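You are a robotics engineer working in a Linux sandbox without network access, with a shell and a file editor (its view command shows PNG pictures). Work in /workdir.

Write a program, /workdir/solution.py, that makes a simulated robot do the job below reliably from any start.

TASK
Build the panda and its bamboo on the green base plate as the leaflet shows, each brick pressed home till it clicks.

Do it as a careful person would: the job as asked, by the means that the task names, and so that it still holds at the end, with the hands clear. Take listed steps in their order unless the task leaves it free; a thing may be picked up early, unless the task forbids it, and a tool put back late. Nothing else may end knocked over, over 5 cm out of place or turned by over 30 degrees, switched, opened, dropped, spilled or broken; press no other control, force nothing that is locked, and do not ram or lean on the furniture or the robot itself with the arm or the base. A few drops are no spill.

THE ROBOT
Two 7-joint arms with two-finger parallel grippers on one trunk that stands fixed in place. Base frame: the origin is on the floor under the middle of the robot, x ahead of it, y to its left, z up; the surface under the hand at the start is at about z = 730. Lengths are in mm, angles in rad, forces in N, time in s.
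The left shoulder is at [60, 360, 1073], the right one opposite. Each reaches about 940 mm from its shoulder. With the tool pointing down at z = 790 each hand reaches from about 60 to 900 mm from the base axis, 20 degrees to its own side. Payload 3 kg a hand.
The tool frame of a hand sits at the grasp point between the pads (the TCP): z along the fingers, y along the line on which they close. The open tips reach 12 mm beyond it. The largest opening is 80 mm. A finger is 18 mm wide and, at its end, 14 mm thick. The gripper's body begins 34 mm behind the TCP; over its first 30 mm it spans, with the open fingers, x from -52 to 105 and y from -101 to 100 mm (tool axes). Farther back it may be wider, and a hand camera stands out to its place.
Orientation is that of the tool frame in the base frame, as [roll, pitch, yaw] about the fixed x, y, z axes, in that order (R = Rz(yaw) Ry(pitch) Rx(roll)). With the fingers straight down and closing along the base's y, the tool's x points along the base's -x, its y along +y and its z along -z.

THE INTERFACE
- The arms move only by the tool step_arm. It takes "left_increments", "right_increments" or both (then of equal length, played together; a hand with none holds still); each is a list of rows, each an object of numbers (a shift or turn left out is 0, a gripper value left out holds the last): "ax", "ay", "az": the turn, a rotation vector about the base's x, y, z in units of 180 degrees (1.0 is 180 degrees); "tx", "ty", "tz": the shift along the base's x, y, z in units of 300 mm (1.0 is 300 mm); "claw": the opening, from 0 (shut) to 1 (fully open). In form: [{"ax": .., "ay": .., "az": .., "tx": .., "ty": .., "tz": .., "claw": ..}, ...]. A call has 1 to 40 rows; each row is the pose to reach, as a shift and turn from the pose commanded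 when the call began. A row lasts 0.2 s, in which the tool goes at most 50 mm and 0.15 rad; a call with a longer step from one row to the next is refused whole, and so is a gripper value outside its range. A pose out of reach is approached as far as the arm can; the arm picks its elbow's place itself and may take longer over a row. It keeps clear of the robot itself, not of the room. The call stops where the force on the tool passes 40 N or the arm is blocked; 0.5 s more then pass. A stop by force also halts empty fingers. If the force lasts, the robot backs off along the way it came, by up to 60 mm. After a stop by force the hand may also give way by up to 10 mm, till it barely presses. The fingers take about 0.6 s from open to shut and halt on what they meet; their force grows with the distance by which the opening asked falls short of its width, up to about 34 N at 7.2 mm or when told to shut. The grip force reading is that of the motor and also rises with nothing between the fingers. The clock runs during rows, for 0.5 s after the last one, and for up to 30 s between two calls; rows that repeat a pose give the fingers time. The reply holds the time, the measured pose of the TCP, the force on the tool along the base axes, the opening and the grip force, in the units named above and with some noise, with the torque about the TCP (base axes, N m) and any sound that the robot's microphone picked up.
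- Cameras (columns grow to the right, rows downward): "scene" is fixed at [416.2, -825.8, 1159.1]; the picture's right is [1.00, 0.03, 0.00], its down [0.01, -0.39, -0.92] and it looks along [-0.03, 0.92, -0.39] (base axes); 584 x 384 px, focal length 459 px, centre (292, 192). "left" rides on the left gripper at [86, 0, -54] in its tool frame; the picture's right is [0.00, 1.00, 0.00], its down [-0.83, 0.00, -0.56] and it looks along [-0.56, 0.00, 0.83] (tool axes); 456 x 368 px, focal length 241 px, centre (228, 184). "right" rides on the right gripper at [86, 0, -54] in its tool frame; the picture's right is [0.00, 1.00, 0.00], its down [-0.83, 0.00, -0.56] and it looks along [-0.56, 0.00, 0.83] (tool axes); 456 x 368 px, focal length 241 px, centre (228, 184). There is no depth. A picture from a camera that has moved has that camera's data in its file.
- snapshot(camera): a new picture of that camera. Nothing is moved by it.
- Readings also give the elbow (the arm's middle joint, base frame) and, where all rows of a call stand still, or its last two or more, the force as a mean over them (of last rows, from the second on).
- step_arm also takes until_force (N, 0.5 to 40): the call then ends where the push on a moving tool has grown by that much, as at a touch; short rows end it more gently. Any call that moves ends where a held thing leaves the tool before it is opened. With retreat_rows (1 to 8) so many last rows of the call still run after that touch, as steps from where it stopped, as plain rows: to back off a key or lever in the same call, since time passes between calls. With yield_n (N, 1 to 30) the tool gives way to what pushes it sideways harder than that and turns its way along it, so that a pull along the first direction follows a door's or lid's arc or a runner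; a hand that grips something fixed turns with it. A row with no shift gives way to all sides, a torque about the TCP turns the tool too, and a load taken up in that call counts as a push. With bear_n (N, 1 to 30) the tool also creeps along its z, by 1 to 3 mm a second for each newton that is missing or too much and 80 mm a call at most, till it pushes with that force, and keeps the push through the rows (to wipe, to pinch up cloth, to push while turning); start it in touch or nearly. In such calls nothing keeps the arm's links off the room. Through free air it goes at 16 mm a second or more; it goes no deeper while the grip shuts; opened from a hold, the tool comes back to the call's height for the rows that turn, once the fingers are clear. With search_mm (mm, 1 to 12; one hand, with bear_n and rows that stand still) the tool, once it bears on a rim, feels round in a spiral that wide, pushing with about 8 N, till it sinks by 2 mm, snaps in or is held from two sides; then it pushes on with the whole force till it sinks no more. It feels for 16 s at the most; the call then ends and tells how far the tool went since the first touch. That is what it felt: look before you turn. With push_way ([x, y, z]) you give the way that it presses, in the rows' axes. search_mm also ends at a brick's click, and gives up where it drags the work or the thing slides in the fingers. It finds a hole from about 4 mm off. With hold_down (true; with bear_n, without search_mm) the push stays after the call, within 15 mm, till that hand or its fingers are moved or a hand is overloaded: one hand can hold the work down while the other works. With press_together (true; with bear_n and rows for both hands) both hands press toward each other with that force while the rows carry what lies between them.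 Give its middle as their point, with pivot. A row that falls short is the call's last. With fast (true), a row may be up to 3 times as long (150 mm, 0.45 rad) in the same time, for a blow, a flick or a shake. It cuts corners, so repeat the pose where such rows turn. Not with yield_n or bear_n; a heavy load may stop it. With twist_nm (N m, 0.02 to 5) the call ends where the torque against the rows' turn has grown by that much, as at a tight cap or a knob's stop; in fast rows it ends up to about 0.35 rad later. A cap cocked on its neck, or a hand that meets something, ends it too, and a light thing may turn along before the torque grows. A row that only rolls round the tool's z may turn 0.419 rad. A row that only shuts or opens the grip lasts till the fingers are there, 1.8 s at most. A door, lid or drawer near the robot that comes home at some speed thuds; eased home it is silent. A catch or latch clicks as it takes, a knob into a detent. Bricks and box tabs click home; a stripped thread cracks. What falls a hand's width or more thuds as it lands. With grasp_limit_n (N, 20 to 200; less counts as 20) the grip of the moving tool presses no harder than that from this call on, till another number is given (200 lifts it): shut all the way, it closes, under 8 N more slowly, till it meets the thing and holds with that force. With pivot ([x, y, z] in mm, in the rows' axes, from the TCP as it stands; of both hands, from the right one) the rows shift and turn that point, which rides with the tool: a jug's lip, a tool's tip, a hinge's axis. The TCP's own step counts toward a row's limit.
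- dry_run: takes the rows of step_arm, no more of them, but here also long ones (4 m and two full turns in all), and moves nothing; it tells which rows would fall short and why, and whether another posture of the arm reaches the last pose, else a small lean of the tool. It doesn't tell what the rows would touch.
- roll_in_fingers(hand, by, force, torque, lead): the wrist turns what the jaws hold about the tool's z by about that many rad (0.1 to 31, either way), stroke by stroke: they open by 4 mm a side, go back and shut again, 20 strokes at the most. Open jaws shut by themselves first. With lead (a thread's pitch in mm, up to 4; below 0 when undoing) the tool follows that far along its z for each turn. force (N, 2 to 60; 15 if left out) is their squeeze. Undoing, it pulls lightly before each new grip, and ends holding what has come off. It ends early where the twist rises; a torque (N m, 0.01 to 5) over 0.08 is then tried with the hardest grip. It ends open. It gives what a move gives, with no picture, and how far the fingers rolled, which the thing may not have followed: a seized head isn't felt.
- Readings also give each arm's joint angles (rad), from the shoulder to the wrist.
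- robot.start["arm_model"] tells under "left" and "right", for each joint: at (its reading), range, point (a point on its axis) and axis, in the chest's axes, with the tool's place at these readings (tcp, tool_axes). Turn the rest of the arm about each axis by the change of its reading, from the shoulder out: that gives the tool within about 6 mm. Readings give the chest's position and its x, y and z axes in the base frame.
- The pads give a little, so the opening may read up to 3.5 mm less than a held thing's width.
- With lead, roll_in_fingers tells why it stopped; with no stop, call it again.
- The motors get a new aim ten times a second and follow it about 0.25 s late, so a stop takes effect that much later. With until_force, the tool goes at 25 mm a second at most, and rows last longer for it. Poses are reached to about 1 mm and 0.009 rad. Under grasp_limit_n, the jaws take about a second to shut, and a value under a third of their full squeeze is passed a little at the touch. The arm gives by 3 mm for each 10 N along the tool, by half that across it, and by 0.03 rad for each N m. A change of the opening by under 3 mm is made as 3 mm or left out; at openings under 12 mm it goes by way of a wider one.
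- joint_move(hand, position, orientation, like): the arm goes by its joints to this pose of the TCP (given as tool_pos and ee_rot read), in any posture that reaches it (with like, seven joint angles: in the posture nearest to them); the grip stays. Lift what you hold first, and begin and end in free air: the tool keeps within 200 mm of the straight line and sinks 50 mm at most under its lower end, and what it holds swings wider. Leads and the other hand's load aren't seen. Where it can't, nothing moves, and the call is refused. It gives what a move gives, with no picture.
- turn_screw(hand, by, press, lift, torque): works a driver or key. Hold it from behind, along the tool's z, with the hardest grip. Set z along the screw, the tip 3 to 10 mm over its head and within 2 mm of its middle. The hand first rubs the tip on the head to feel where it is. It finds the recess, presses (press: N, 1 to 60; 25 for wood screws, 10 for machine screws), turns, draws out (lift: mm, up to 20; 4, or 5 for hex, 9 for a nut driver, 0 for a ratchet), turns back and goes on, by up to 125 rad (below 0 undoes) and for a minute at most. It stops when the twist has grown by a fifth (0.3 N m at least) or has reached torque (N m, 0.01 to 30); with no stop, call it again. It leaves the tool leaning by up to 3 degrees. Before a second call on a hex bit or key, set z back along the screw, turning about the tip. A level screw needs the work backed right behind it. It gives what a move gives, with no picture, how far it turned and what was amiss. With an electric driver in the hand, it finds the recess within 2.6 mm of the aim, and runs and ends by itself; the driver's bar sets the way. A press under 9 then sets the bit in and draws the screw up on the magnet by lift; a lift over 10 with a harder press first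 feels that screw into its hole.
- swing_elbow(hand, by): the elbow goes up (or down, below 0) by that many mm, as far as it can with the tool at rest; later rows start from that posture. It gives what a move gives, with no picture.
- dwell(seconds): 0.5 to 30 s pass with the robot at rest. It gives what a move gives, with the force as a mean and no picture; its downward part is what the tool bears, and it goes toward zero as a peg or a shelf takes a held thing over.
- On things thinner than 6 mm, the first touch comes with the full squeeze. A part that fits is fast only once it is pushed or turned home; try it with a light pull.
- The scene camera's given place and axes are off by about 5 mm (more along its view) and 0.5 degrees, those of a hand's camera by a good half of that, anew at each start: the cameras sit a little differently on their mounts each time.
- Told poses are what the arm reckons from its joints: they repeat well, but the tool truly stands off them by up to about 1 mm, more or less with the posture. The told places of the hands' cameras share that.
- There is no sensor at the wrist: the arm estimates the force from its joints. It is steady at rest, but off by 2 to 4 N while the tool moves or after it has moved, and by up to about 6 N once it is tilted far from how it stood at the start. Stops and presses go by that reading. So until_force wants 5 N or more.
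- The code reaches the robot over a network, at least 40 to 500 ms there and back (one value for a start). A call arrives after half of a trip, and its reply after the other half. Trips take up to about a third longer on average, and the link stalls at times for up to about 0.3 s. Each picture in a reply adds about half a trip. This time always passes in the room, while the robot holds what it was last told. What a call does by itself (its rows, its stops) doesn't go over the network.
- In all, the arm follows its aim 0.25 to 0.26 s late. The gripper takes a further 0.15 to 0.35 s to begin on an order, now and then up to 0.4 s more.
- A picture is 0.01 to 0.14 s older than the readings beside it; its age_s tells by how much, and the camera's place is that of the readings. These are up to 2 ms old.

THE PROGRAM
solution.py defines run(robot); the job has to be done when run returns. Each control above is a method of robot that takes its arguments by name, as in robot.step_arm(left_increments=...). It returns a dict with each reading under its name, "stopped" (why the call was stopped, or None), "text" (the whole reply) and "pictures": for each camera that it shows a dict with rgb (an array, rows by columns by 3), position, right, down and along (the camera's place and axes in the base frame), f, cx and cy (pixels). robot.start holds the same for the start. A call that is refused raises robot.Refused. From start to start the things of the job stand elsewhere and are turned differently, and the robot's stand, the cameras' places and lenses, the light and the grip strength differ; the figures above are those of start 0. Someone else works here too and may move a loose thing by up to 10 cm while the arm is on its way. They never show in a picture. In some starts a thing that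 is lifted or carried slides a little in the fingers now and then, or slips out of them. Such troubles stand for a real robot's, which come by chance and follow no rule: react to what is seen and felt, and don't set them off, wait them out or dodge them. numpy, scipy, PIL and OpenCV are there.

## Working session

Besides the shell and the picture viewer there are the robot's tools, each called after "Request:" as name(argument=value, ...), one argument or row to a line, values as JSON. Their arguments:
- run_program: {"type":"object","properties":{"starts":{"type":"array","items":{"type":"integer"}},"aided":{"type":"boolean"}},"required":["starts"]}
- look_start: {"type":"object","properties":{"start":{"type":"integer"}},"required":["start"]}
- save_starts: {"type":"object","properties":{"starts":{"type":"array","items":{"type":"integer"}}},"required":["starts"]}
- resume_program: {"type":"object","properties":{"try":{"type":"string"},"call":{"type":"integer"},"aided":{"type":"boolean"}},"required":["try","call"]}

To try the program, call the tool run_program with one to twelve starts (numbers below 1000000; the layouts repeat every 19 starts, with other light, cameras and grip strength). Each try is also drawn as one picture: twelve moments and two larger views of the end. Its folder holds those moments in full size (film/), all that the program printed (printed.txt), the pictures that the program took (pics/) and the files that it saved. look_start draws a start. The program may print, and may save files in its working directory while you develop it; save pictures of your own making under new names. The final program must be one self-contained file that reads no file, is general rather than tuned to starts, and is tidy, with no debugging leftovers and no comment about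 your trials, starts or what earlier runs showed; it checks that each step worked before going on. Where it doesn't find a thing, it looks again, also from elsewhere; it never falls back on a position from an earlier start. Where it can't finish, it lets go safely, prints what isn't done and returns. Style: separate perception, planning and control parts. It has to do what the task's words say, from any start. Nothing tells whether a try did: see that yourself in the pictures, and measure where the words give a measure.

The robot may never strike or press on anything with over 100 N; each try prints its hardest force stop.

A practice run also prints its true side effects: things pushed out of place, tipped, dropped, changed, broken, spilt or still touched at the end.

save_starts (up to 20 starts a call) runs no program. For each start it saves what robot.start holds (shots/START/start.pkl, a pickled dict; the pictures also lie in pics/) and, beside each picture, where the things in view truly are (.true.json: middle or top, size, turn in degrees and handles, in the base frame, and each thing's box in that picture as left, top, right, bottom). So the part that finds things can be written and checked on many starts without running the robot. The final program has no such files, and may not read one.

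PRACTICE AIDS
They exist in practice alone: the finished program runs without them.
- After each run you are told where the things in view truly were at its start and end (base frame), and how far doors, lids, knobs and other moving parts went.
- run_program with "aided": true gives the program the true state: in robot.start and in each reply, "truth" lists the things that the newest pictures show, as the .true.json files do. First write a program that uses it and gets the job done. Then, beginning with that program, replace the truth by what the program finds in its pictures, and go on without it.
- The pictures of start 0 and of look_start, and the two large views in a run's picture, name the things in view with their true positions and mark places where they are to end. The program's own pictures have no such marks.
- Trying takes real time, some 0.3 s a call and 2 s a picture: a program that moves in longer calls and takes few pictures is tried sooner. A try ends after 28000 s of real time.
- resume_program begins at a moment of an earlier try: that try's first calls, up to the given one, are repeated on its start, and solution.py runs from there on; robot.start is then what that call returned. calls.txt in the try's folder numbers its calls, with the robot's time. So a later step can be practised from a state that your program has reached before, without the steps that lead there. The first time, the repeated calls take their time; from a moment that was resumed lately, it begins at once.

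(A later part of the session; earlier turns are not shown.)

View /workdir/runs/032_start49/film.png

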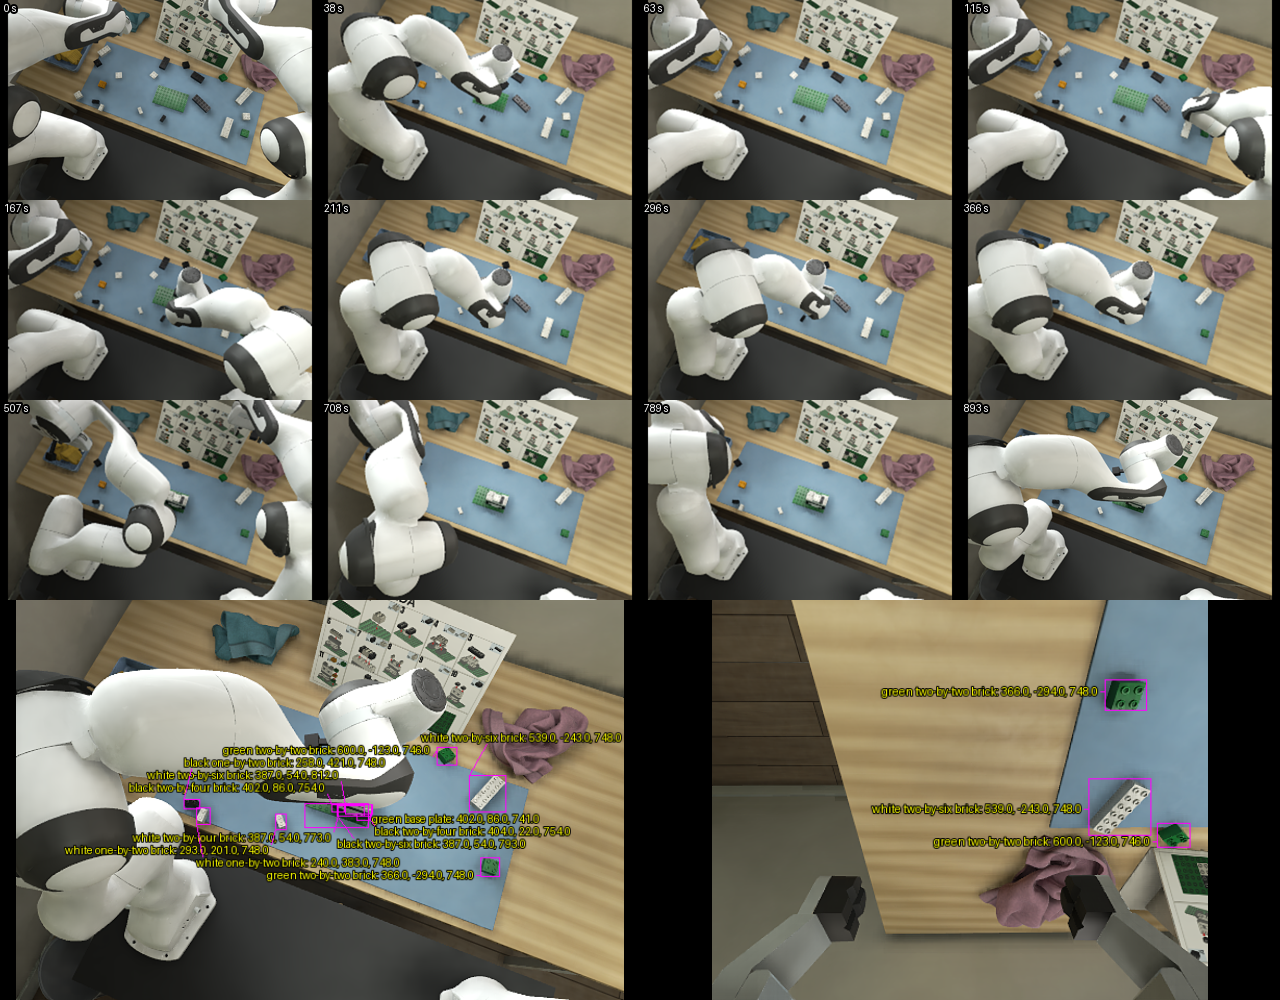

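```bash
cd /workdir && ./lg 032_start49 10 10 220 | head -80; grep stock runs/032_start49/log.txt | cut -c1-700
```

```text
 458.1 == seat 10 black 1x2 cpu 48 17:15:54 call 244
 462.1 unreachable right [(array([261.7, 423.1, 755.7]), -104, 0, 6.0), (array([386.3, 82 , 839 ]), -7, 0, 0.0)] : row 2, 3, 4 (row 2: the arm would meet the other arm; short by 96.0 mm and 0.035 rad; another posture of 
 462.1 unreachable left [(array([258.4, 422.1, 755.7]), -45, 10, 1.8)] row 3 (row 3: joint 4 at its end (1 is at the shoulder); short by 11.0 mm and 0.035 rad; another posture of the arm reache
 462.1 unreachable left [(array([258.4, 422.1, 755.7]), 135, 10, 2.3)] row 4 (row 4: joint 4 at its end (1 is at the shoulder); short by 8.0 mm and 0.017 rad; another posture of the arm reaches
 462.1 move left black 1x2 RELOCATE [259.4 423.3 758.4] w 32.0 lean 24 up [0 0 1]
 466.7 #44 identify black 1x2 -> [257.5 421.4 736.2] [0.1 -0.4 -0 0.1 -0.1 -0.2]
 470.3 feel 7 free
 478.7 unreachable left [(array([267.1, 496.2, 960.4]), -85, 6, 2.2)] row 4 (row 4: joint 2, 4 at its end (1 is at the shoulder); short by 8.0 mm and 0.0 rad; no clear posture reaches the last
 483.7 strays black 1x2 [45, 46] near [259.6 422.5 736.3] 230 [256.6 421.6 748.2]
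 491.7 unreachable right [(array([254.2, 420.4, 828.5]), 69, 6, 5.1)] : row 4, 5, 6, 7 (row 4: the arm would meet the other arm; short by 105.0 mm and 0.367 rad; no clear posture reaches the la
 491.7 unreachable right [(array([275.5, 424 , 868 ]), 70, 6, 5.5)] : row 4, 5, 6, 7 (row 4: the arm would meet the other arm; short by 101.0 mm and 0.367 rad; no clear posture reaches the la
 491.7 unreachable right [(array([303.7, 428.8, 920.7]), 72, 6, 6.3)] : row 4, 5, 6, 7 (row 4: the arm would meet the other arm; short by 92.0 mm and 0.332 rad; no clear posture reaches the las
 491.7 unreachable right [(array([258.7, 423.1, 828.5]), -103, 6, 6.1)] : row 2, 3 (row 2: the arm would meet the other arm; short by 393.0 mm and 0.122 rad; no clear posture reaches the last pos
 491.7 unreachable right [(array([238.2, 416.6, 868 ]), -104, 6, 5.4)] : row 2, 3 (row 2: the arm would meet the other arm; short by 406.0 mm and 0.14 rad; no clear posture reaches the last pose
 491.7 unreachable right [(array([210.9, 407.8, 920.7]), -106, 6, 4.5)] : row 2, 3 (row 2: the arm would meet the other arm; short by 405.0 mm and 0.14 rad; no clear posture reaches the last pose
 491.7 unreachable right [(array([253.4, 417 , 828.3]), -57, 0, 5.1)] : row 2, 3, 4 (row 2: the arm would meet the other arm; short by 83.0 mm and 0.105 rad; no clear posture reaches the last p
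 491.7 unreachable right [(array([242.1, 394.3, 865.5]), -58, 0, 3.8)] : row 2, 3, 4 (row 2: the arm would meet the other arm; short by 86.0 mm and 0.122 rad; no clear posture reaches the last p
 491.7 unreachable right [(array([227.1, 364 , 915.1]), -58, 0, 2.6)] : row 2, 3, 4 (row 2: the arm would meet the other arm; short by 124.0 mm and 0.157 rad; no clear posture reaches the last 
 491.7 unreachable right [(array([260.9, 418.1, 828.3]), 29, 0, 5.3)] : row 3, 4, 5, 6 (row 3: the arm would meet the other arm; short by 22.0 mm and 0.07 rad; no clear posture reaches the last
 491.7 unreachable right [(array([282.8, 405.3, 865.5]), 31, 0, 4.5)] : row 3, 4, 5, 6 (row 3: the arm would meet the other arm; short by 23.0 mm and 0.07 rad; no clear posture reaches the last
 491.7 unreachable right [(array([311.9, 388.1, 915.1]), 33, 0, 3.6)] : row 3, 4, 5, 6 (row 3: the arm would meet the other arm; short by 15.0 mm and 0.052 rad; no clear posture reaches the las
 491.7 unreachable right [(array([266.6, 418.4, 827.8]), -142, 11, 6.1)] : row 2, 3 (row 2: the arm would meet the other arm; short by 362.0 mm and 0.175 rad; no clear posture reaches the last pos
 491.7 unreachable right [(array([250.4, 425 , 869.3]), -144, 11, 6.4)] : row 2, 3 (row 2: the arm would meet the other arm; short by 387.0 mm and 0.175 rad; no clear posture reaches the last pos
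 491.7 unreachable right [(array([228.9, 433.9, 924.6]), -145, 11, 7.1)] : row 2, 3 (row 2: the arm would meet the other arm; short by 462.0 mm and 0.209 rad; no clear posture reaches the last pos
 491.7 unreachable right [(array([251.3, 412.5, 827.8]), 114, 11, 4.5)] : row 4, 5, 6, 7, 8 (row 4: the arm would meet the other arm; short by 33.0 mm and 0.14 rad; no clear posture reaches the l
 491.7 unreachable right [(array([261.2, 426.9, 869.3]), 115, 11, 5.1)] : row 4, 5, 6, 7, 8 (row 4: the arm would meet the other arm; short by 41.0 mm and 0.175 rad; no clear posture reaches the 
 491.7 unreachable right [(array([274.4, 446.1, 924.6]), 115, 11, 6.1)] : row 4, 5, 6, 7, 8 (row 4: the arm would meet the other arm; short by 45.0 mm and 0.192 rad; no clear posture reaches the 
 491.7 EXAMINE False False
 523.8 #51 build 0.49 [1.6 0.9 0 -1.7 0.4 0.9]
 523.8 strays black 1x2 [48, 49, 50, 51, 52, 53, 54, 55] near [259.6 422.5 736.3] 1200 [257.4 420.6 748.4] [666.5 485.5 748.8] [550 578 758.3]
 531.3 unreachable right [(array([255 , 419.4, 828.7]), 69, 6, 5.0)] : row 4, 5, 6, 7 (row 4: the arm would meet the other arm; short by 104.0 mm and 0.367 rad; no clear posture reaches the la
 531.3 unreachable right [(array([276.3, 423 , 868.2]), 70, 6, 5.5)] : row 4, 5, 6, 7 (row 4: the arm would meet the other arm; short by 100.0 mm and 0.349 rad; no clear posture reaches the la
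 531.3 unreachable right [(array([304.6, 427.8, 920.9]), 72, 6, 6.2)] : row 4, 5, 6, 7 (row 4: the arm would meet the other arm; short by 91.0 mm and 0.332 rad; no clear posture reaches the las
 531.3 unreachable right [(array([259.5, 422.1, 828.7]), -103, 6, 6.1)] : row 2, 3 (row 2: the arm would meet the other arm; short by 389.0 mm and 0.122 rad; no clear posture reaches the last pos
 531.3 unreachable right [(array([239 , 415.6, 868.2]), -104, 6, 5.3)] : row 2, 3 (row 2: the arm would meet the other arm; short by 397.0 mm and 0.122 rad; no clear posture reaches the last pos
 531.3 unreachable right [(array([211.7, 406.9, 920.9]), -106, 6, 4.4)] : row 2, 3 (row 2: the arm would meet the other arm; short by 404.0 mm and 0.14 rad; no clear posture reaches the last pose
 531.3 unreachable right [(array([254.2, 416 , 828.5]), -57, 0, 5.1)] : row 2, 3, 4 (row 2: the arm would meet the other arm; short by 83.0 mm and 0.105 rad; no clear posture reaches the last p
 531.3 unreachable right [(array([242.9, 393.3, 865.7]), -58, 0, 3.7)] : row 2, 3, 4 (row 2: the arm would meet the other arm; short by 75.0 mm and 0.105 rad; no clear posture reaches the last p
 531.3 unreachable right [(array([227.8, 363.1, 915.2]), -58, 0, 2.5)] : row 2, 3, 4 (row 2: the arm would meet the other arm; short by 124.0 mm and 0.157 rad; no clear posture reaches the last 
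 531.3 unreachable right [(array([261.7, 417.1, 828.5]), 29, 0, 5.2)] : row 3, 4, 5, 6 (row 3: the arm would meet the other arm; short by 20.0 mm and 0.052 rad; no clear posture reaches the las
 531.3 unreachable right [(array([283.6, 404.3, 865.7]), 31, 0, 4.4)] : row 3, 4, 5, 6 (row 3: the arm would meet the other arm; short by 21.0 mm and 0.07 rad; no clear posture reaches the last
 531.3 unreachable right [(array([312.7, 387.1, 915.2]), 33, 0, 3.5)] : row 3, 4, 5, 6 (row 3: the arm would meet the other arm; short by 17.0 mm and 0.052 rad; no clear posture reaches the las
 531.3 unreachable right [(array([267.4, 417.3, 828 ]), -142, 11, 6.0)] : row 2, 3 (row 2: the arm would meet the other arm; short by 361.0 mm and 0.175 rad; no clear posture reaches the last pos
 531.3 unreachable right [(array([251.2, 424 , 869.5]), -144, 11, 6.4)] : row 2, 3 (row 2: the arm would meet the other arm; short by 388.0 mm and 0.175 rad; no clear posture reaches the last pos
 531.3 unreachable right [(array([229.7, 432.9, 924.8]), -145, 11, 7.0)] : row 2, 3 (row 2: the arm would meet the other arm; short by 457.0 mm and 0.209 rad; no clear posture reaches the last pos
 531.3 unreachable right [(array([252.1, 411.5, 828 ]), 114, 11, 4.5)] : row 4, 5, 6, 7, 8 (row 4: the arm would meet the other arm; short by 33.0 mm and 0.14 rad; no clear posture reaches the l
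 531.3 unreachable right [(array([262 , 425.9, 869.5]), 115, 11, 5.0)] : row 4, 5, 6, 7, 8 (row 4: the arm would meet the other arm; short by 34.0 mm and 0.14 rad; no clear posture reaches the l
 531.3 unreachable right [(array([275.2, 445.1, 924.8]), 115, 11, 6.1)] : row 4, 5, 6, 7, 8 (row 4: the arm would meet the other arm; short by 45.0 mm and 0.192 rad; no clear posture reaches the 
 531.3 EXAMINE False False
 553.6 strays black 1x2 [57, 58, 59] near [666.5 485.5 748.8] 80
 553.6 EXAMINE False False
 570.5 strays black 1x2 [60, 61, 62] near [550 578 758.3] 80
 570.5 EXAMINE False False
 570.5 SETBACK a black 1x2 isn't to be found
 584.0 #63 build 0.48 [-1.2 -1.3 0.4 -0.6 0.9 -2.4]
 584.0 strays black 1x2 [63, 64] near [403.8 86.8 736.3] 230 [401.7 55.1 753.2] [442 86 830.3]
 601.4 strays black 1x2 [65, 66, 67] near [401.7 55.1 753.2] 80 [401.2 57.8 751.1]
 601.4 stray fit black 1x2 [401.2 57.8 751.1] None
 601.4 EXAMINE False False
 621.2 strays black 1x2 [68, 69, 70] near [442 86 830.3] 80 [398 54 744.3]
 621.2 stray fit black 1x2 [398 54 744.3] ('0.33', array([410 , 55.6, 762.8]), 'z', array([5.9, 2.8, 7.6]))
 621.2 EXAMINE False False
 641.2 strays black 1x2 [71, 72, 73] near [402.6 85.5 766.3] 80 [403 57 754.3]
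 641.2 stray fit black 1x2 [403 57 754.3] None
 641.2 stray fit black 1x2 [443.9 14.2 758.6] ('0.36', array([445 , 15.8, 768.2]), 'z', array([2.9, 1 , 9.5]))
 641.2 stray fit black 1x2 [363.9 12.8 758.6] None
 641.2 stray fit black 1x2 [443.3 46.2 758.6] ('0.27', array([446.9, 30.2, 766.2]), 'z', array([1.3, 1 , 9.9]))
 641.2 stray fit black 1x2 [411.3 45.6 758.6] None
 641.2 stray fit black 1x2 [363.3 44.7 758.6] ('0.29', array([357.1, 58.5, 762.8]), 'z', array([-2.1, -3.9, 9 ]))
 641.2 stray fit black 1x2 [442.7 78.2 758.6] ('0.25', array([436.9, 72 , 777.8]), 'z', array([-1 , -1.6, 9.8]))
 641.2 stray fit black 1x2 [362.7 76.7 758.6] ('0.23', array([359.8, 68.4, 751 ]), 'z', array([-2.3, -0 , 9.7]))
 641.2 stray fit black 1x2 [442.1 110.2 758.6] ('0.21', array([439.1, 104.9, 753.9]), 'z', array([-0.1, 0.2, 10 ]))
 641.2 stray fit black 1x2 [410.1 109.6 758.6] None
 641.2 stray fit black 1x2 [378.1 109 758.6] None
 641.2 stray fit black 1x2 [441.5 142.2 758.6] ('0.32', array([429.4, 156.9, 756.4]), 'z', array([-2.5, -1.5, 9.6]))
 641.2 stray fit black 1x2 [409.5 141.6 758.6] ('0.26', array([421.5, 140.3, 763.9]), 'z', array([-1.4, -3.8, 9.1]))
 641.2 stray fit black 1x2 [377.5 141 758.6] ('0.29', array([373.3, 147.5, 760.4]), 'z', array([-1.7, -4.5, 8.8]))
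 641.2 stray fit black 1x2 [395.9 13.3 777.8] None
 641.2 stray fit black 1x2 [394.4 93.3 777.8] ('0.34', array([409.1, 93.8, 790.6]), 'z', array([0.8, -0.8, 9.9]))
 641.2 stray fit black 1x2 [427.9 13.9 784.2] ('0.34', array([442.8, 16.2, 773.2]), 'z', array([-2.1, 0.9, 9.7]))
  86.9 stock 19 of 19 W2x2p(428 377 736 q2.3) W1x2(240 384 736 q2.3) B1x2(258 423 736 q2.3) W2x2(257 517 736 q2.3) B2x4(570 181 736 q2.2) W2x2(444 -279 736 q2.1) G2x2(366 -293 736 q2.2) W2x2p(491 210 736 q2.1) W2x6(539 -243 736 q2.1) B2x6(432 -61 736 q2.1) W1x2(293 202 736 q2.1) W2x4(523 501 736 q2.1) B2x4(556 -1 736 q2.1) O2x2(351 431 736 q2.1) B1x2(296 86 736 q2.1) G2x2(598 -122 733 q2.0 t11) W2x6(361 -208 736 q2.1) B2x2(599 75 733 q1.9 t10) B2x2(450 505 736 q2.0)
```

```bash
cd /workdir && ./lg 032_start53 9 15 200 | head -150
```

```text
 401.8 == seat 9 black 1x2 cpu 46 17:14:18 call 204
 406.3 move left black 1x2 direct [448.2 349.4 755.6] w 32.0 lean 0 up [0 0 1]
 409.4 #37 identify black 1x2 -> [443.8 347.6 736 ] [0 -0.8 -0.1 0 0.2 -5.5]
 413.2 feel 7 free
 420.8 #38 held 0.57 [0 0.2 -1.1 2.1 0 -0.8]
 420.8 #38 build 0.66 [0.6 1.3 -0.1 1.2 1.4 5.5]
 423.8 feel 7 free rel [0.5 -0.2 8.9] [1.8 3.5 5.3]
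 427.1 feel 16.0 touch rel [0.3 -0.1 0.4] [1.8 3.5 3.3]
 428.4 HEARD pop
 428.4 text ['heard: pop']
 428.4 press_held [0.3 -3.1 3.8] rel [0.5 0 0.4] [1.8 4.5 3.3]
 428.4 #39 held 0.31 [0.1 0 0.1 0.2 -0 -0.1]
 431.2 HEARD pop
 431.2 text ['heard: pop']
 436.6 feel 5 touch
 440.6 bear [-2.1 2.2 21 ]
 442.3 knead 18 h 0.7 [-0.2 -0.2 0 ] lean 0
 442.3 tipheight 0.7 9 0 owed 1
 445.9 feel 5 touch
 449.9 bear [-2.9 1.2 17.4]
 451.6 knead 18 h 0.3 [-0 -0 0] lean 0
 451.6 tipheight 0.3 9 0 owed 1
 455.1 feel 5 touch
 459.0 HEARD pop, pop, click
 459.0 text ['heard: pop, pop, click']
 459.0 bear [-4.6 1.5 19.4]
 460.8 knead 18 h 0.3 [0.2 1.2 0 ] lean 0
 460.8 tipheight 0.3 8 0 owed 2
 465.5 feel 5 touch
 469.4 bear [-0.1 3.3 30.8]
 471.2 knead 30.0 h -0.2 [0 0.1 0 ] lean 15
 471.2 tipheight -0.2 7 0 owed 2
 471.2 == seat 10 black 1x2 cpu 49 17:16:18 call 236
 471.2 move left black 1x2 direct [640.7 232.9 755.5] w 32.0 lean 0 up [0 0 1]
 476.1 #40 identify black 1x2 -> [641.9 228 736 ] [0.6 -0.4 0 -0.1 0 -24.3]
 479.9 feel 7 free
 485.3 #41 held 0.54 [0 0.3 -1 -0.5 0 0.7]
 485.3 #41 build 0.66 [0.1 -0.1 -0.3 2 2.9 1.6]
 488.4 feel 7 free rel [-0.4 0 9.5] [5 -3.1 -1.8]
 491.2 feel 16.0 touch rel [-0.5 0.3 0.2] [5 -5.1 -1.9]
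 492.5 press_held [-0.8 1.5 4.7] rel [-0.4 0.2 0.2] [5 -5.1 -1.9]
 495.7 == seat 11 white 1x2 cpu 50 17:16:53 call 249
 495.7 move left white 1x2 direct [352.3 432.1 749.4] w 32.0 lean 0 up [0 0 1]
 499.9 #42 identify white 1x2 -> [354.7 435.3 729.9] [-0.1 -0.6 -0 0 -0 2.9]
 504.5 feel 7 free
 510.2 #43 held 0.78 [0.1 0.2 -0.2 1.6 0.1 -0.5]
 510.2 #43 build 0.64 [-0 0.1 0.1 0.8 0.1 1.9]
 513.2 feel 7 free rel [0.4 0.4 8.7] [-3.1 2 3.6]
 516.6 feel 16.0 touch rel [0.1 0.3 -0.3] [-3.1 2 3.6]
 518.0 press_held [-0.5 -1.5 4.9] rel [0.2 0.4 -0.3] [-3.1 2 3.6]
 521.0 == seat 12 white 1x2 cpu 51 17:17:33 call 262
 521.0 move left white 1x2 RELOCATE [678.3 -150.6 755.4] w 16.0 lean 10 up [0 0 1]
 525.1 #44 identify white 1x2 -> [679.7 -149.9 735.9] [0.3 0.5 -0 -0 0.2 7.3]
 529.1 feel 7 free
 530.6 laying [0 0 1] True lean 0 [0 0 10]
 536.8 feel 5 touch
 539.8 move left white 1x2 direct [482.4 -2.3 755.5] w 32.0 lean 0 up [0 0 1]
 544.4 #45 identify white 1x2 -> [477.8 -3.7 735.8] [-0.2 -0.5 -0.2 -0.1 0.2 1.7]
 548.2 feel 7 free
 553.5 #46 held 0.63 [-0.2 0.2 -1.2 1 0.1 -0.2]
 553.5 #46 build 0.65 [-0.2 0.8 0.2 1.2 1.3 -0.8]
 556.6 feel 7 free rel [-0.1 0.1 9.6] [-2.9 -4.6 0 ]
 559.7 feel 16.0 touch rel [-0.2 0 0.2] [-2.9 -2.6 0 ]
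 561.0 press_held [0.7 2.7 6.2] rel [-0.3 0.1 0.2] [-2.9 -2.6 0 ]
 564.4 == seat 13 white 2x6 cpu 53 17:18:39 call 285
 568.9 move right white 2x6 direct [630.1 -359.5 755.7] w 32.0 lean 0 up [0 0 1]
 572.8 #47 identify white 2x6 -> [631.2 -359.3 736.3] [1.1 0.2 0.1 0.7 -0.3 -1.1]
 576.8 feel 7 free
 583.0 #48 held 0.72 [-0.1 0.1 -0.3 -2 0 4.4]
 583.0 #48 build 0.63 [-0.6 -1.1 0.7 -0.1 -0.4 1 ]
 585.8 feel 7 free rel [0.3 -0.1 9.2] [-6.2 -1.6 1.1]
 586.9 lower_onto [0.7 0.5 1.1] rel [0.1 -0.2 7.9] [-0.2 -8.6 2.1]
 588.0 lower_onto [0 0.4 0 ] rel [0.3 0 6.7] [1.8 3.6 0.1]
 591.4 feel 27.0 touch rel [0.1 -0.3 2.6] [6.8 0.4 0.1]
 593.3 feel 35 free rel [-0 -0.1 2.1] [-13.2 29.6 1.9]
 594.5 feel 35 free rel [0.2 -0.2 1.1] [13.8 -3.6 3.1]
 595.8 press_held [0.1 -0.7 4.8] rel [0.2 -0.1 1.1] [13.8 -3.6 3.1]
 595.8 #49 held 0.72 [-0.1 -0 0.1 -0.6 -0.2 0.7]
 603.8 feel 5 touch
 607.8 bear [2.7 1.1 31.6]
 609.5 knead 30.0 h 0.4 [0.1 -0.3 0 ] lean 0
 609.5 tipheight 0.4 13 0 owed 0
 609.5 == seat 14 black 2x2 cpu 54 17:20:01 call 308
 609.5 unreachable right [(array([562.7, 77 , 755.5]), 19, 0, 0.0), (array([371 , 47.4, 877.1]), 56, 0, 0.0)] : row 3 (row 3: joint 1, 2 at its end (1 is at the shoulder); short by 31.0 mm and 0.0 rad
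 609.5 unreachable right [(array([562.7, 77 , 755.5]), -71, 0, 0.0), (array([371 , 47.4, 877.1]), -124, 0, 0.0)] : row 4 (row 4: joint 1, 2 at its end (1 is at the shoulder); short by 41.0 mm and 0.01
 609.5 unreachable right [(array([562.7, 77 , 755.5]), 109, 0, 0.0), (array([371 , 47.4, 877.1]), 56, 0, 0.0)] : row 5 (row 5: joint 1, 2 at its end (1 is at the shoulder); short by 31.0 mm and 0.0 ra
 609.5 unreachable right [(array([562.7, 77 , 755.5]), 19, 0, 0.0), (array([371 , 47.4, 877.1]), -34, 0, 0.0)] : row 3 (row 3: joint 1, 2 at its end (1 is at the shoulder); short by 31.0 mm and 0.0 ra
 609.5 unreachable right [(array([562.7, 77 , 755.5]), -71, 0, 0.0), (array([371 , 47.4, 877.1]), 56, 0, 0.0)] : row 4 (row 4: joint 1, 2 at its end (1 is at the shoulder); short by 41.0 mm and 0.017 
 609.5 unreachable right [(array([562.7, 77 , 755.5]), 19, 0, 0.0), (array([371 , 47.4, 877.1]), -124, 0, 0.0)] : row 3 (row 3: joint 1, 2 at its end (1 is at the shoulder); short by 31.0 mm and 0.0 r
 616.9 move left black 2x2 direct [546 297.7 755.5] w 32.0 lean 0 up [0 0 1]
 620.2 #50 identify black 2x2 -> [545.7 297.2 735.8] [-0.3 -0.5 -0.2 0.1 -0.1 -13 ]
 624.2 feel 7 free
 629.8 #51 held 0.51 [-0.2 0.2 -0.1 -0.5 0 1.1]
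 629.8 #51 build 0.66 [-0.2 1.2 0.1 2 2 2.4]
 632.6 feel 7 free rel [0.2 0.2 9.6] [3 -4.1 2.6]
 633.7 lower_onto [0.9 0.8 0.2] rel [0.5 0.1 7.7] [-8 7.1 1.6]
 634.8 lower_onto [1 1.6 0.7] rel [0.8 0.4 6.6] [-0 0.9 0.6]
 636.0 lower_onto [1.2 1.8 0.8] rel [-0.8 0.7 6.8] [-0 0.9 0.6]
 638.2 feel 19.2 touch rel [-1.2 1 4 ] [-6 -3.1 -0.4]
 639.5 press_held [-1.5 2.6 15.5] rel [-1.4 1.1 3.9] [-6 -3.1 -0.4]
 639.5 #52 held 0.58 [-0.1 0.1 0.1 -1.4 0 1.4]
 641.7 #53 build 0.66 [0.1 -0 -0.1 1.5 1.3 2.7]
 641.7 #53 HANGS False
 643.8 #54 held 0.53 [-0.1 0 0.1 -1.3 0 0.8]
 643.8 #54 build 0.66 [-0.3 0.1 -0.4 1.5 1.2 1.4]
 646.5 feel 7 free rel [-0.7 -1 9 ] [2.9 -2.3 3 ]
 647.7 lower_onto [-0.9 1.5 1.4] rel [-0.9 0.2 8 ] [2.9 -2.3 4 ]
 650.6 feel 19.2 touch rel [-1.3 0.3 0.2] [2.9 -4.3 3 ]
 651.9 press_held [2.4 0 5.1] rel [-0.6 0.4 0.2] [4.9 -3.3 3 ]
 654.4 == seat 15 black 2x2 cpu 57 17:21:12 call 340
 654.4 move left black 2x2 direct [562.7 77 755.5] w 32.0 lean 0 up [0 0 1]
 658.0 #55 identify black 2x2 -> [562.9 77.6 735.8] [0.3 0.6 -0.1 0.2 -0.1 2.3]
 661.9 feel 7 free
 667.6 #56 held 0.53 [-0.1 0.1 -0.7 1.6 0.1 -1.1]
 667.6 #56 build 0.64 [0.6 -0.7 -0.5 0.8 1.3 0.3]
 670.4 feel 7 free rel [0.3 0.6 9.3] [-3.2 5 -0.2]
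 671.6 lower_onto [0.6 0.6 1.4] rel [-1.1 1 8.1] [1.8 -2 -0.2]
 672.7 lower_onto [0.1 0.4 1.4] rel [-0.6 -0.3 7.1] [1.8 -2 -0.2]
 675.0 feel 19.2 touch rel [-0.7 -1.1 4.8] [-4.2 -2.2 0.8]
 676.3 press_held [-4.7 6.4 27 ] rel [-0.8 -2.6 4.9] [-5.2 -12.2 1.9]
 676.3 #57 held 0.55 [-0.1 0 0 1 0.1 -1.1]
 678.4 #58 build 0.57 [0.4 -0.6 -0.6 1.7 1.3 2.3]
 678.4 #58 HANGS False
 680.5 #59 held 0.52 [-0 0 -0 0.6 0.1 -0.3]
 680.5 #59 build 0.59 [0.7 -0.6 0.1 2.3 0.9 -0.5]
 683.3 feel 7 free rel [-1.7 0.6 8.9] [8.6 -3.7 2.7]
 684.4 lower_onto [0.2 0.6 2.3] rel [-0.7 -0.4 7.8] [-5.4 -1.6 3.7]
 685.5 lower_onto [0.6 0.2 2.7] rel [-1.7 0.4 6.9] [-5.4 -1.6 3.7]
 687.7 HEARD pop
 687.7 text ['heard: pop']
 687.7 feel 19.2 touch rel [-1.9 -0.2 4.3] [-5.4 -2.6 3.7]
 689.1 HEARD pop
 689.1 text ['heard: pop']
 689.1 press_held [-3.1 6.1 26.4] rel [-2.2 -1.1 4.3] [-7.4 -6.7 3.8]
 689.1 #60 held 0.57 [0 -0 0 0.3 0.1 -0.6]
 691.2 #61 build 0.57 [0.1 0.8 -0.5 1 1.5 2.1]
 691.2 #61 HANGS False
 693.4 #62 held 0.53 [0 -0 -0 0.4 0.1 -0.4]
 693.4 #62 build 0.58 [-0.4 0.1 -0.4 1.1 1.3 2.7]
 696.2 feel 7 free rel [1 0.8 9.5] [1.5 2.8 -7 ]
 697.3 lower_onto [1.3 -0.5 0.4] rel [-0.2 0.1 8.3] [1.5 2.8 1 ]
 699.4 feel 19.2 touch rel [-0.5 -0.7 5 ] [1.5 -2.2 2 ]
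 700.7 HEARD pop
 700.7 text ['heard: pop']
 700.7 press_held [-4.4 9.7 33.2] rel [-0.5 -2.5 5 ] [-0.5 -8.4 2 ]
 700.7 #63 held 0.59 [-0 0 0 -0 0.1 -0.5]
 702.8 #64 build 0.56 [0.7 -0.1 -0.5 1 0.9 -1 ]
 702.8 #64 HANGS False
 705.0 #65 held 0.55 [0 0 -0 0.5 0.1 -0.5]
 705.0 #65 build 0.57 [0.3 -0.3 -0.5 1.2 0.9 -1.8]
```

```bash
cd /workdir && cat src/a_model.py src/b_edges.py
```

```text
"""Builds the brick panda and its bamboo on the green base plate, as the leaflet shows.

Parts: the bricks and the leaflet's steps; perception (colour maps, edge models fitted to the hand
cameras' pictures); planning (grips, clearances, reach); control (arm moves, picking, pressing).
Lengths are in mm, angles in rad, forces in N; poses are 4 x 4 matrices in the base frame.
"""
import re
from collections import Counter, namedtuple
from contextlib import suppress
from copy import copy
from functools import cached_property, lru_cache
from heapq import heappop, heappush
from itertools import islice, product

import cv2
import numpy as np
from scipy.optimize import least_squares, linear_sum_assignment
from scipy.spatial.transform import Rotation

# ======================================================================================
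# The bricks and the leaflet
# ======================================================================================

PITCH = 16.0
BRICK_HEIGHT = 19.2
PLATE_HEIGHT = 6.4
PLAY = 0.1                  # a brick's side stands this far inside its grid cell
STUD_RADIUS = 4.7
BORE_RADIUS = 2.8
STUD_HEIGHT = 4.2

# A kind's own frame: origin in the middle of its underside, x along its length, z up.
Kind = namedtuple("Kind", "name colour length width height")
BASE_PLATE = Kind("green base plate", "green", 10, 6, PLATE_HEIGHT)
WHITE_PLATE = Kind("white 2x2 plate", "white", 2, 2, PLATE_HEIGHT)
WHITE_1X2 = Kind("white 1x2 brick", "white", 2, 1, BRICK_HEIGHT)
WHITE_2X2 = Kind("white 2x2 brick", "white", 2, 2, BRICK_HEIGHT)
WHITE_2X4 = Kind("white 2x4 brick", "white", 4, 2, BRICK_HEIGHT)
WHITE_2X6 = Kind("white 2x6 brick", "white", 6, 2, BRICK_HEIGHT)
BLACK_1X2 = Kind("black 1x2 brick", "black", 2, 1, BRICK_HEIGHT)
BLACK_2X2 = Kind("black 2x2 brick", "black", 2, 2, BRICK_HEIGHT)
BLACK_2X4 = Kind("black 2x4 brick", "black", 4, 2, BRICK_HEIGHT)
BLACK_2X6 = Kind("black 2x6 brick", "black", 6, 2, BRICK_HEIGHT)
GREEN_2X2 = Kind("green 2x2 brick", "green", 2, 2, BRICK_HEIGHT)
ORANGE_2X2 = Kind("orange 2x2 brick", "orange", 2, 2, BRICK_HEIGHT)

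# A box with studs, square to the axes of the body that it belongs to.
Block = namedtuple("Block", "colour x y z columns rows height")


# A brick's place in the leaflet: its first stud from the plate's left and from its front, its layer,
# and whether its length runs from front to back.
Seat = namedtuple("Seat", "step kind column row layer crosswise", defaults=[False])
LEAFLET = (
    Seat(2, WHITE_2X2, 2, 3, 0),
    Seat(3, BLACK_2X4, 0, 1, 0, True), Seat(3, BLACK_2X4, 4, 1, 0, True),
    Seat(4, WHITE_2X4, 1, 3, 1), Seat(4, WHITE_PLATE, 0, 1, 1), Seat(4, WHITE_PLATE, 4, 1, 1),
    Seat(5, BLACK_2X6, 0, 3, 2),
    Seat(6, WHITE_2X6, 0, 3, 3),
    Seat(7, WHITE_2X2, 2, 3, 4), Seat(7, BLACK_1X2, 1, 3, 4, True), Seat(7, BLACK_1X2, 4, 3, 4, True),
    Seat(8, WHITE_1X2, 0, 3, 4, True), Seat(8, WHITE_1X2, 5, 3, 4, True),
    Seat(9, WHITE_2X6, 0, 3, 5),
    Seat(10, BLACK_2X2, 0, 3, 6), Seat(10, BLACK_2X2, 4, 3, 6),
    Seat(11, GREEN_2X2, 8, 1, 0), Seat(11, ORANGE_2X2, 8, 1, 1), Seat(11, GREEN_2X2, 8, 1, 2),
)
BRICK_KINDS = sorted({seat.kind for seat in LEAFLET})


def own_block(kind):
    return Block(kind.colour, 0.0, 0.0, 0.0, kind.length, kind.width, kind.height)


def seat_block(seat):
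    """The seated brick in the base plate's frame."""
    kind = seat.kind
    columns, rows = (kind.width, kind.length) if seat.crosswise else (kind.length, kind.width)
    return Block(kind.colour, (seat.column + (columns - BASE_PLATE.length) / 2) * PITCH,
                 (seat.row + (rows - BASE_PLATE.width) / 2) * PITCH, PLATE_HEIGHT + seat.layer * BRICK_HEIGHT,
                 columns, rows, kind.height)


def seat_pose(seat):
    block = seat_block(seat)
    return flat_pose(block.x, block.y, block.z, np.pi / 2 * seat.crosswise)


def build_blocks(seats):
    return (own_block(BASE_PLATE), *map(seat_block, seats))


def half_size(kind):
    return np.array([kind.length, kind.width]) * PITCH / 2


def full_size(kind):
    """Length, width and height with the studs."""
    return np.r_[2 * half_size(kind), kind.height + STUD_HEIGHT]


def is_thin(kind):
    return kind.height == PLATE_HEIGHT


def symmetry(kind):
    return np.pi / 2 if kind.length == kind.width else np.pi


# ======================================================================================
# Geometry
# ======================================================================================

UP = np.array([0.0, 0.0, 1.0])


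def turn(vector):
    return Rotation.from_rotvec(vector).as_matrix()


def turn_vector(matrix):
    return Rotation.from_matrix(matrix[:3, :3]).as_rotvec()


def pose(position=(0, 0, 0), rotation=None):
    matrix = np.eye(4)
    matrix[:3, 3] = position
    if rotation is not None:
        matrix[:3, :3] = rotation
    return matrix


def flat_pose(x, y, z, yaw):
    return pose((x, y, z), turn((0, 0, yaw)))


def inverse(matrix):
    return pose(-matrix[:3, :3].T @ matrix[:3, 3], matrix[:3, :3].T)


def apply(matrix, points):
    return np.asarray(points, float) @ matrix[:3, :3].T + matrix[:3, 3]


def nudged(matrix, step):
    """The pose shifted by step[:3] and turned about its origin by step[3:], in the outer frame's axes."""
    return pose(matrix[:3, 3] + step[:3], turn(step[3:]) @ matrix[:3, :3])


def raised(matrix, height):
    return pose((0, 0, height)) @ matrix


def difference(matrix, reference):
    """The step that nudges reference into matrix."""
    return np.r_[matrix[:3, 3] - reference[:3, 3], turn_vector(matrix[:3, :3] @ reference[:3, :3].T)]


def is_near(matrix, reference):
    step = difference(matrix, reference)
    return np.linalg.norm(step[:3]) < 6 and np.linalg.norm(step[3:]) < 0.1


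def yaw_of(matrix):
    return np.arctan2(matrix[1, 0], matrix[0, 0])


def tilt_of(matrix):
    return np.arccos(np.clip(matrix[2, 2], -1, 1))


def wrapped(angle, period=2 * np.pi):
    return (angle + period / 2) % period - period / 2


def unit(vector):
    return vector / np.linalg.norm(vector)


def swing_between(start, end):
    """The shortest turn, as a vector, that takes one direction into the other."""
    axis = np.cross(start, end)
    return axis * np.arctan2(np.linalg.norm(axis), np.dot(start, end)) / max(np.linalg.norm(axis), 1e-9)


def box_corners(low, high):
    return np.array(list(product(*zip(low, high))), float)


def box_surface(low, high, spacing):
    axes = [np.linspace(a, b, int(np.ceil((b - a) / spacing)) + 1) for a, b in zip(low, high)]
    grid = np.stack(np.meshgrid(*axes), -1).reshape(-1, 3)
    return grid[((grid == low) | (grid == high)).any(1)]


@lru_cache(maxsize=None)
def brick_surface(kind):
    """Points all over a brick, in its own frame."""
    half = half_size(kind)
    studs = half - PITCH / 2 + STUD_RADIUS
    return np.r_[box_surface((*-half, 0), (*half, kind.height), 8),
                 box_surface((*-studs, kind.height), (*studs, kind.height + STUD_HEIGHT), 8)]


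# ======================================================================================
# Perception: pictures and edge models
# ======================================================================================

BLACK_INSET = 0.22          # in a picture, the light round a black brick eats this far into it


class View:
    """A picture with the poses of its hand and its camera (x right, y down, z along the view)."""

    def __init__(self, picture, tool, mount):
        self.rgb = np.asarray(picture["rgb"])[..., :3]
        self.tool, self.camera = tool, tool @ mount
        self.focal = picture["f"]
        self.centre = np.array([picture["cx"], picture["cy"]]) - 0.5
        self.hidden = np.zeros(self.rgb.shape[:2], np.uint8)
        self.smooth = cv2.GaussianBlur(self.rgb.astype(np.float32), (0, 0), 0.6)
        self.slope_x = cv2.Scharr(self.smooth, cv2.CV_32F, 1, 0, scale=1 / 32)
        self.slope_y = cv2.Scharr(self.smooth, cv2.CV_32F, 0, 1, scale=1 / 32)
        self.grain = max(0.4, float(np.percentile(np.linalg.norm(self.slope_x, axis=2), 40)))

    @property
    def eye(self):
        return self.camera[:3, 3]

    def project(self, points):
        local = (points - self.eye) @ self.camera[:3, :3]
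        return local[..., :2] / np.maximum(local[..., 2:], 1.0) * self.focal + self.centre

    def on_level(self, pixels, z):
        """Where the rays through these pixels meet the level z."""
        flat = (np.asarray(pixels, float) - self.centre) / self.focal
        rays = np.concatenate([flat, np.ones(flat.shape[:-1] + (1,))], -1) @ self.camera[:3, :3].T
        return self.eye + rays * (z - self.eye[2]) / np.minimum(rays[..., 2:], -1e-3)

    def outline(self, corners, grow=0):
        """Mask of the convex body with these corners."""
        mask = np.zeros_like(self.hidden)
        hull = cv2.convexHull(np.round(self.project(corners) * 16).astype(np.int32))
        cv2.fillConvexPoly(mask, hull, 1, shift=4)
        return cv2.dilate(mask, np.ones((2 * grow + 1,) * 2, np.uint8)) if grow else mask

    def shows(self, pixels, hidden=None, margin=3):
        rows, columns = self.hidden.shape
        x, y = np.round(pixels).astype(int).T
        inside = (x >= margin) & (x < columns - margin) & (y >= margin) & (y < rows - margin)
        mask = self.hidden if hidden is None else hidden
        return inside & (mask[y.clip(0, rows - 1), x.clip(0, columns - 1)] == 0)

    def sample(self, image, pixels):
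        return cv2.remap(image, pixels.astype(np.float32), None, cv2.INTER_CUBIC, borderMode=cv2.BORDER_REPLICATE)

    def edge_profiles(self, pixels, normals, offsets, glint):
        """The strength of the edge along each normal at the offsets, and of what runs across it.

        With glint (pixels), a thin bright line counts as one edge at its middle, not as two beside it.
        """
        taps = pixels[:, None] + normals[:, None] * offsets[None, :, None]
        slope_x, slope_y = self.sample(self.slope_x, taps), self.sample(self.slope_y, taps)
        nx, ny = normals[:, 0, None, None], normals[:, 1, None, None]
        slope = slope_x * nx + slope_y * ny
        bend = np.gradient(slope, offsets[1] - offsets[0], axis=1) * np.float32(glint)[:, None, None]
        return np.sqrt((slope ** 2 + bend ** 2).sum(2)), np.linalg.norm(slope_y * nx - slope_x * ny, axis=2)

    @cached_property
    def edge_field(self):
        """Thinned edges as vectors of twice their normal's angle, so that both polarities count alike."""
        xx, yy = (self.slope_x ** 2).sum(2), (self.slope_y ** 2).sum(2)
        xy = 2 * (self.slope_x * self.slope_y).sum(2)
        power = np.hypot(xx - yy, xy) + 1e-6
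        angle = 0.5 * np.arctan2(xy, xx - yy)
        normal = np.dstack([np.cos(angle), np.sin(angle)])
        grid = np.dstack(np.meshgrid(np.arange(xx.shape[1]), np.arange(xx.shape[0])))
        ridge = (power >= self.sample(power, grid + normal)) & (power >= self.sample(power, grid - normal))
        weight = ridge / (power + (5 * self.grain) ** 2)
        return 2.2 * cv2.GaussianBlur(np.dstack([(xx - yy) * weight, xy * weight]).astype(np.float32), (0, 0), 0.9)


class EdgeModel:
    """Points along the edges of a body of blocks, with their tangents."""

    def __init__(self, blocks, spacing=1.5):
        self.blocks = blocks
        half = np.array([(b.columns * PITCH / 2, b.rows * PITCH / 2, 0) for b in blocks])
        middle = np.array([(b.x, b.y, b.z) for b in blocks])
        inset = np.array([[BLACK_INSET * (b.colour == "black")] for b in blocks]) + (PLAY, PLAY, 0)
        self.low = middle - half + inset
        self.high = middle + half - inset + [(0, 0, b.height) for b in blocks]
        studs = np.array([(b.x + (i - (b.columns - 1) / 2) * PITCH, b.y + (j - (b.rows - 1) / 2) * PITCH, b.z + b.height)
                          for b in blocks for i in range(b.columns) for j in range(b.rows)])
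        self.studs = studs[self._block_at(studs + (0, 0, 1)) < 0]
        parts = [*self._box_edges(spacing), *self._stud_edges(spacing)]
        self.points = np.concatenate([p[0] for p in parts])
        self.tangents = np.concatenate([np.broadcast_to(p[1], p[0].shape) for p in parts])
        self.group = np.concatenate([np.full(len(p[0]), p[2]) for p in parts])
        self.owner = np.concatenate([np.broadcast_to(p[3], len(p[0])) for p in parts])
        self.weight = np.where(self.group == self.BOX, 1.0, 0.5)
        self.glint = np.where(self.group == self.BOX, 1.1, 0.0)

    BOX, RIM, BORE, FOOT = range(4)

    def _block_at(self, points):
        inside = ((points[:, None] > self.low) & (points[:, None] < self.high)).all(2)
        return np.where(inside.any(1), inside.argmax(1), -1)

    def _box_edges(self, spacing):
        """All box edges but for the seams between flush blocks of one colour."""
        colours = np.array([b.colour for b in self.blocks] + [""])
        for index, (low, high) in enumerate(zip(self.low, self.high)):
            for axis, sides in product(range(3), product((0, 1), repeat=2)):
                length = high[axis] - low[axis]
                count = max(2, round((length - 2) / spacing))
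                points = np.zeros((count, 3))
                points[:, axis] = low[axis] + 1 + (length - 2) * (np.arange(count) + 0.5) / count
                outward = []
                for other, side in zip([a for a in range(3) if a != axis], sides):
                    points[:, other] = (low, high)[side][other]
                    outward.append(np.eye(3)[other] * (2 * side - 1))
                first, second, diagonal = (colours[self._block_at(points + a * outward[0] + b * outward[1])]
                                           for a, b in ((1, -1), (-1, 1), (1, 1)))
                own = colours[index]
                seam = ((first == own) & (second == "") | (second == own) & (first == "")) & (diagonal == "")
                buried = (first != "") & (second != "")
                yield points[~seam & ~buried], np.eye(3)[axis], self.BOX, index

    def _stud_edges(self, spacing):
        owners = self._block_at(self.studs - (0, 0, 1))
        for radius, z, group in ((STUD_RADIUS, STUD_HEIGHT, self.RIM), (BORE_RADIUS, STUD_HEIGHT, self.BORE),
                                 (STUD_RADIUS, 0.0, self.FOOT)):
            count = 2 * max(3, round(np.pi * radius / spacing / 1.3))
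            angle = 2 * np.pi * (np.arange(count) + 0.5) / count
            ring = np.stack([radius * np.cos(angle), radius * np.sin(angle), np.full(count, z)], 1)
            tangent = np.stack([-np.sin(angle), np.cos(angle), np.zeros(count)], 1)
            yield ((self.studs[:, None] + ring).reshape(-1, 3), np.tile(tangent, (len(self.studs), 1)),
                   group, np.repeat(owners, count))

    def unobstructed(self, eye):
        """Which points the body itself leaves open to an eye at this place of its own frame."""
        rays = eye - self.points
        rays = np.where(np.abs(rays) < 1e-6, 1e-6, rays)
        near = (self.low + 0.03 - self.points[:, None]) / rays[:, None]
        far = (self.high - 0.03 - self.points[:, None]) / rays[:, None]
        enter, leave = np.minimum(near, far).max(2), np.maximum(near, far).min(2)
        clear = ~((enter < leave) & (leave > 0)).any(1)
        index = np.flatnonzero(clear)
        points, rays = self.points[index], rays[index]
        foot = (self.studs[:, 2] - points[:, 2:]) / rays[:, 2:]
        top = foot + (STUD_HEIGHT - 0.05) / rays[:, 2:]
        first, last = np.maximum(np.minimum(foot, top), 0), np.maximum(foot, top)
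        dx, dy = self.studs[:, 0] - points[:, :1], self.studs[:, 1] - points[:, 1:2]
        closest = (dx * rays[:, :1] + dy * rays[:, 1:2]) / (rays[:, :1] ** 2 + rays[:, 1:2] ** 2)
        closest = np.minimum(np.maximum(closest, first), last)
        gap = np.hypot(dx - closest * rays[:, :1], dy - closest * rays[:, 1:2])
        clear[index] = ~((last > 0) & (gap < STUD_RADIUS - 0.05)).any(1)
        return clear

    def corners(self, index=0):
        """Corners of a hull round one block and its studs."""
        low, high = self.low[index], self.high[index]
        inset = np.array([1, 1, 0]) * (PITCH / 2 - STUD_RADIUS)
        return np.r_[box_corners(low, high), box_corners(low + inset, high - inset + (0, 0, STUD_HEIGHT))]

    def seen(self, view, placed, hidden=None):
        """Indices of the points that the view shows of the body at this pose."""
        index = np.flatnonzero(self.unobstructed(apply(inverse(placed), view.eye)))
        points = apply(placed, self.points[index])
        ahead = (points - view.eye) @ view.camera[:3, 2] > 15
        return index[ahead & view.shows(view.project(points), hidden)]

    def image_edges(self, view, placed, index):
        """Base-frame places, pixels and image normals of some of the points."""
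        points = apply(placed, self.points[index])
        pixels = view.project(points)
        way = view.project(points + 0.1 * self.tangents[index] @ placed[:3, :3].T) - pixels
        way /= np.maximum(np.linalg.norm(way, axis=1, keepdims=True), 1e-9)
        return points, pixels, np.stack([-way[:, 1], way[:, 0]], 1)


@lru_cache(maxsize=None)
def edge_model(blocks, spacing=1.5):
    return EdgeModel(blocks, spacing)


def nearest_edges(view, pixels, normals, glint, reach):
    """For each pixel the offset along its normal to the likeliest edge, and how distinct that is (0 to 1)."""
    step = 0.5
    count = int(np.ceil((reach * 2 + 1) / step))
    offsets = np.arange(-count, count + 1) * step
    along, across = view.edge_profiles(pixels, normals, offsets, glint)
    before, peak, after = along[:, :-2], along[:, 1:-1], along[:, 2:]
    is_peak = (peak >= before) & (peak > after)
    place = offsets[1:-1] + step * 0.5 * (before - after) / np.minimum(before - 2 * peak + after, -1e-6)
    place = np.where(is_peak, place, 0.0)
    distinct = peak ** 2 / (peak ** 2 + 4 * across[:, 1:-1] ** 2 + (4 * view.grain) ** 2) * is_peak
    best = (distinct * peak ** 0.3 * np.exp(-0.5 * (place / reach) ** 2)).argmax(1)
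    rows = np.arange(len(pixels))
    return place[rows, best], distinct[rows, best]


Fit = namedtuple("Fit", "pose support information count")


def fit_pose(model, views, guess, spread, reaches=(2.5, 1.8, 1.2, 0.9, 0.7, 0.7), prior=None, hidden=None):
    """Draws the model's edges onto those of the views.

    spread holds the standard deviations of the pose about prior (the guess, if left out), or is its
    information matrix. The fit's support is the share of the model's points that found an edge.
    """
    prior = guess if prior is None else prior
    spread = np.asarray(spread, float)
    firmness = spread if spread.ndim == 2 else np.diag(spread ** -2.0)
    placed, support, information, count = guess, 0.0, firmness, 0
    for round_, reach in enumerate(reaches):
        if round_ % 3 == 0:
            shown = [(view, model.seen(view, placed, hidden)) for view in views]
            shown = [(view, index) for view, index in shown if len(index)]
            count = sum(len(index) for _, index in shown)
            if count < 12:
                return Fit(guess, 0.0, firmness, count)
        slopes, offsets, weights = [], [], []
        for view, index in shown:
            points, pixels, normals = model.image_edges(view, placed, index)
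            offset, distinct = nearest_edges(view, pixels, normals, model.glint[index], reach)
            depth = (points - view.eye) @ view.camera[:3, 2]
            inward = -(normals * (pixels - view.centre)).sum(1) / view.focal
            pull = np.c_[normals, inward] @ view.camera[:3, :3].T * (view.focal / depth)[:, None]
            slopes.append(np.c_[pull, np.cross(points - placed[:3, 3], pull)])
            offsets.append(offset)
            weights.append(distinct * model.weight[index])
        slopes, offsets, weights = map(np.concatenate, (slopes, offsets, weights))
        away = difference(placed, prior)
        step = np.zeros(6)
        for _ in range(4):
            miss = offsets - slopes @ step
            weight = weights / (1 + (miss / (0.6 * reach)) ** 2) ** 2
            information = slopes.T @ (slopes * weight[:, None]) + firmness
            step = np.linalg.solve(information, slopes.T @ (weight * offsets) - firmness @ away)
        placed = nudged(placed, step)
        support = float((weights * np.exp(-0.5 * ((offsets - slopes @ step) / 0.7) ** 2)).sum()
                        / sum(model.weight[index].sum() for _, index in shown))
    return Fit(placed, support, information, count)


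def doubled(normals, weights):
    """Normals as the edge field holds them, with weights that add up to 1."""
    x, y = normals.T
    return np.stack([x * x - y * y, 2 * x * y], 1) * (weights / weights.sum())[:, None]


def best_match(view, model, placed, sweeps, pivot, hidden=None):
    """Of the poses round placed, the one whose edges lie best on the view's.

    Each sweep holds a step (shift and turn about the pivot) and how many of them to go to either side.
    """
    index = model.seen(view, placed, hidden)
    if len(index) < 12:
        return placed
    index = index[::1 + len(index) // 400]
    points, _, normals = model.image_edges(view, placed, index)
    counts = np.array(list(product(*(range(-count, count + 1) for _, count in sweeps))))
    steps = counts @ np.array([step for step, _ in sweeps])
    moved = (points - pivot) @ turn(steps[:, 3:]).transpose(0, 2, 1) + pivot + steps[:, None, :3]
    field = cv2.remap(cv2.GaussianBlur(view.edge_field, (0, 0), 0.9), view.project(moved).astype(np.float32), None,
                      cv2.INTER_LINEAR)
    step = steps[(field * doubled(normals, model.weight[index])).sum((1, 2)).argmax()]
    return nudged(pose(pivot), step) @ pose(-pivot) @ placed


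def match_scores(view, model, placed, radius, region=None, hidden=None):
    """How well the body's picture matches the view at each shift of up to radius pixels.

    With a region (a map of the body's colour), its outline also has to enclose that colour.
    """
    index = model.seen(view, placed, hidden)
    if len(index) < 12:
        return np.zeros((2 * radius + 1,) * 2)
    _, pixels, normals = model.image_edges(view, placed, index)
    low = np.floor(pixels.min(0)).astype(int) - 5
    size = np.ceil(pixels.max(0)).astype(int) + 6 - low
    template = np.zeros((size[1], size[0], 2), np.float32)
    np.add.at(template, tuple((np.round(pixels).astype(int) - low).T[::-1]), doubled(normals, model.weight[index]))
    scores = cv2.matchTemplate(window(view.edge_field, low - radius, size + 2 * radius), template, cv2.TM_CCORR)
    if region is not None:
        inside, ring = inside_and_ring(window(view.outline(apply(placed, model.corners())), low, size))
        template = (inside / max(inside.sum(), 1) - ring / max(ring.sum(), 1)).astype(np.float32)
        scores = scores + cv2.matchTemplate(window(region, low - radius, size + 2 * radius), template, cv2.TM_CCORR)
    return scores


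def window(image, low, size):
    """A cut of the image, filled up with zeros beyond its border."""
    shift = np.float32([[1, 0, -low[0]], [0, 1, -low[1]]])
    return cv2.warpAffine(image, shift, (int(size[0]), int(size[1])), flags=cv2.INTER_NEAREST)


def disc(radius):
    return cv2.getStructuringElement(cv2.MORPH_ELLIPSE, (2 * radius + 1,) * 2)


def inside_and_ring(outline):
    """The inner part of a mask, and a band a little outside it."""
    return cv2.erode(outline, disc(1)) > 0, cv2.dilate(outline, disc(4)) > cv2.dilate(outline, disc(1))


def slide_to_match(view, model, placed, radius, region=None, hidden=None, anchor=None):
    """The best score within radius pixels, and the pose slid there at its own height."""
    scores = match_scores(view, model, placed, radius, region, hidden)
    row, column = np.unravel_index(scores.argmax(), scores.shape)
    anchor = apply(placed, (0, 0, model.high[0, 2])) if anchor is None else anchor
    there = view.on_level(view.project(anchor) + (column - radius, row - radius), anchor[2])
    return float(scores[row, column]), nudged(placed, np.r_[there - anchor, 0, 0, 0])
```

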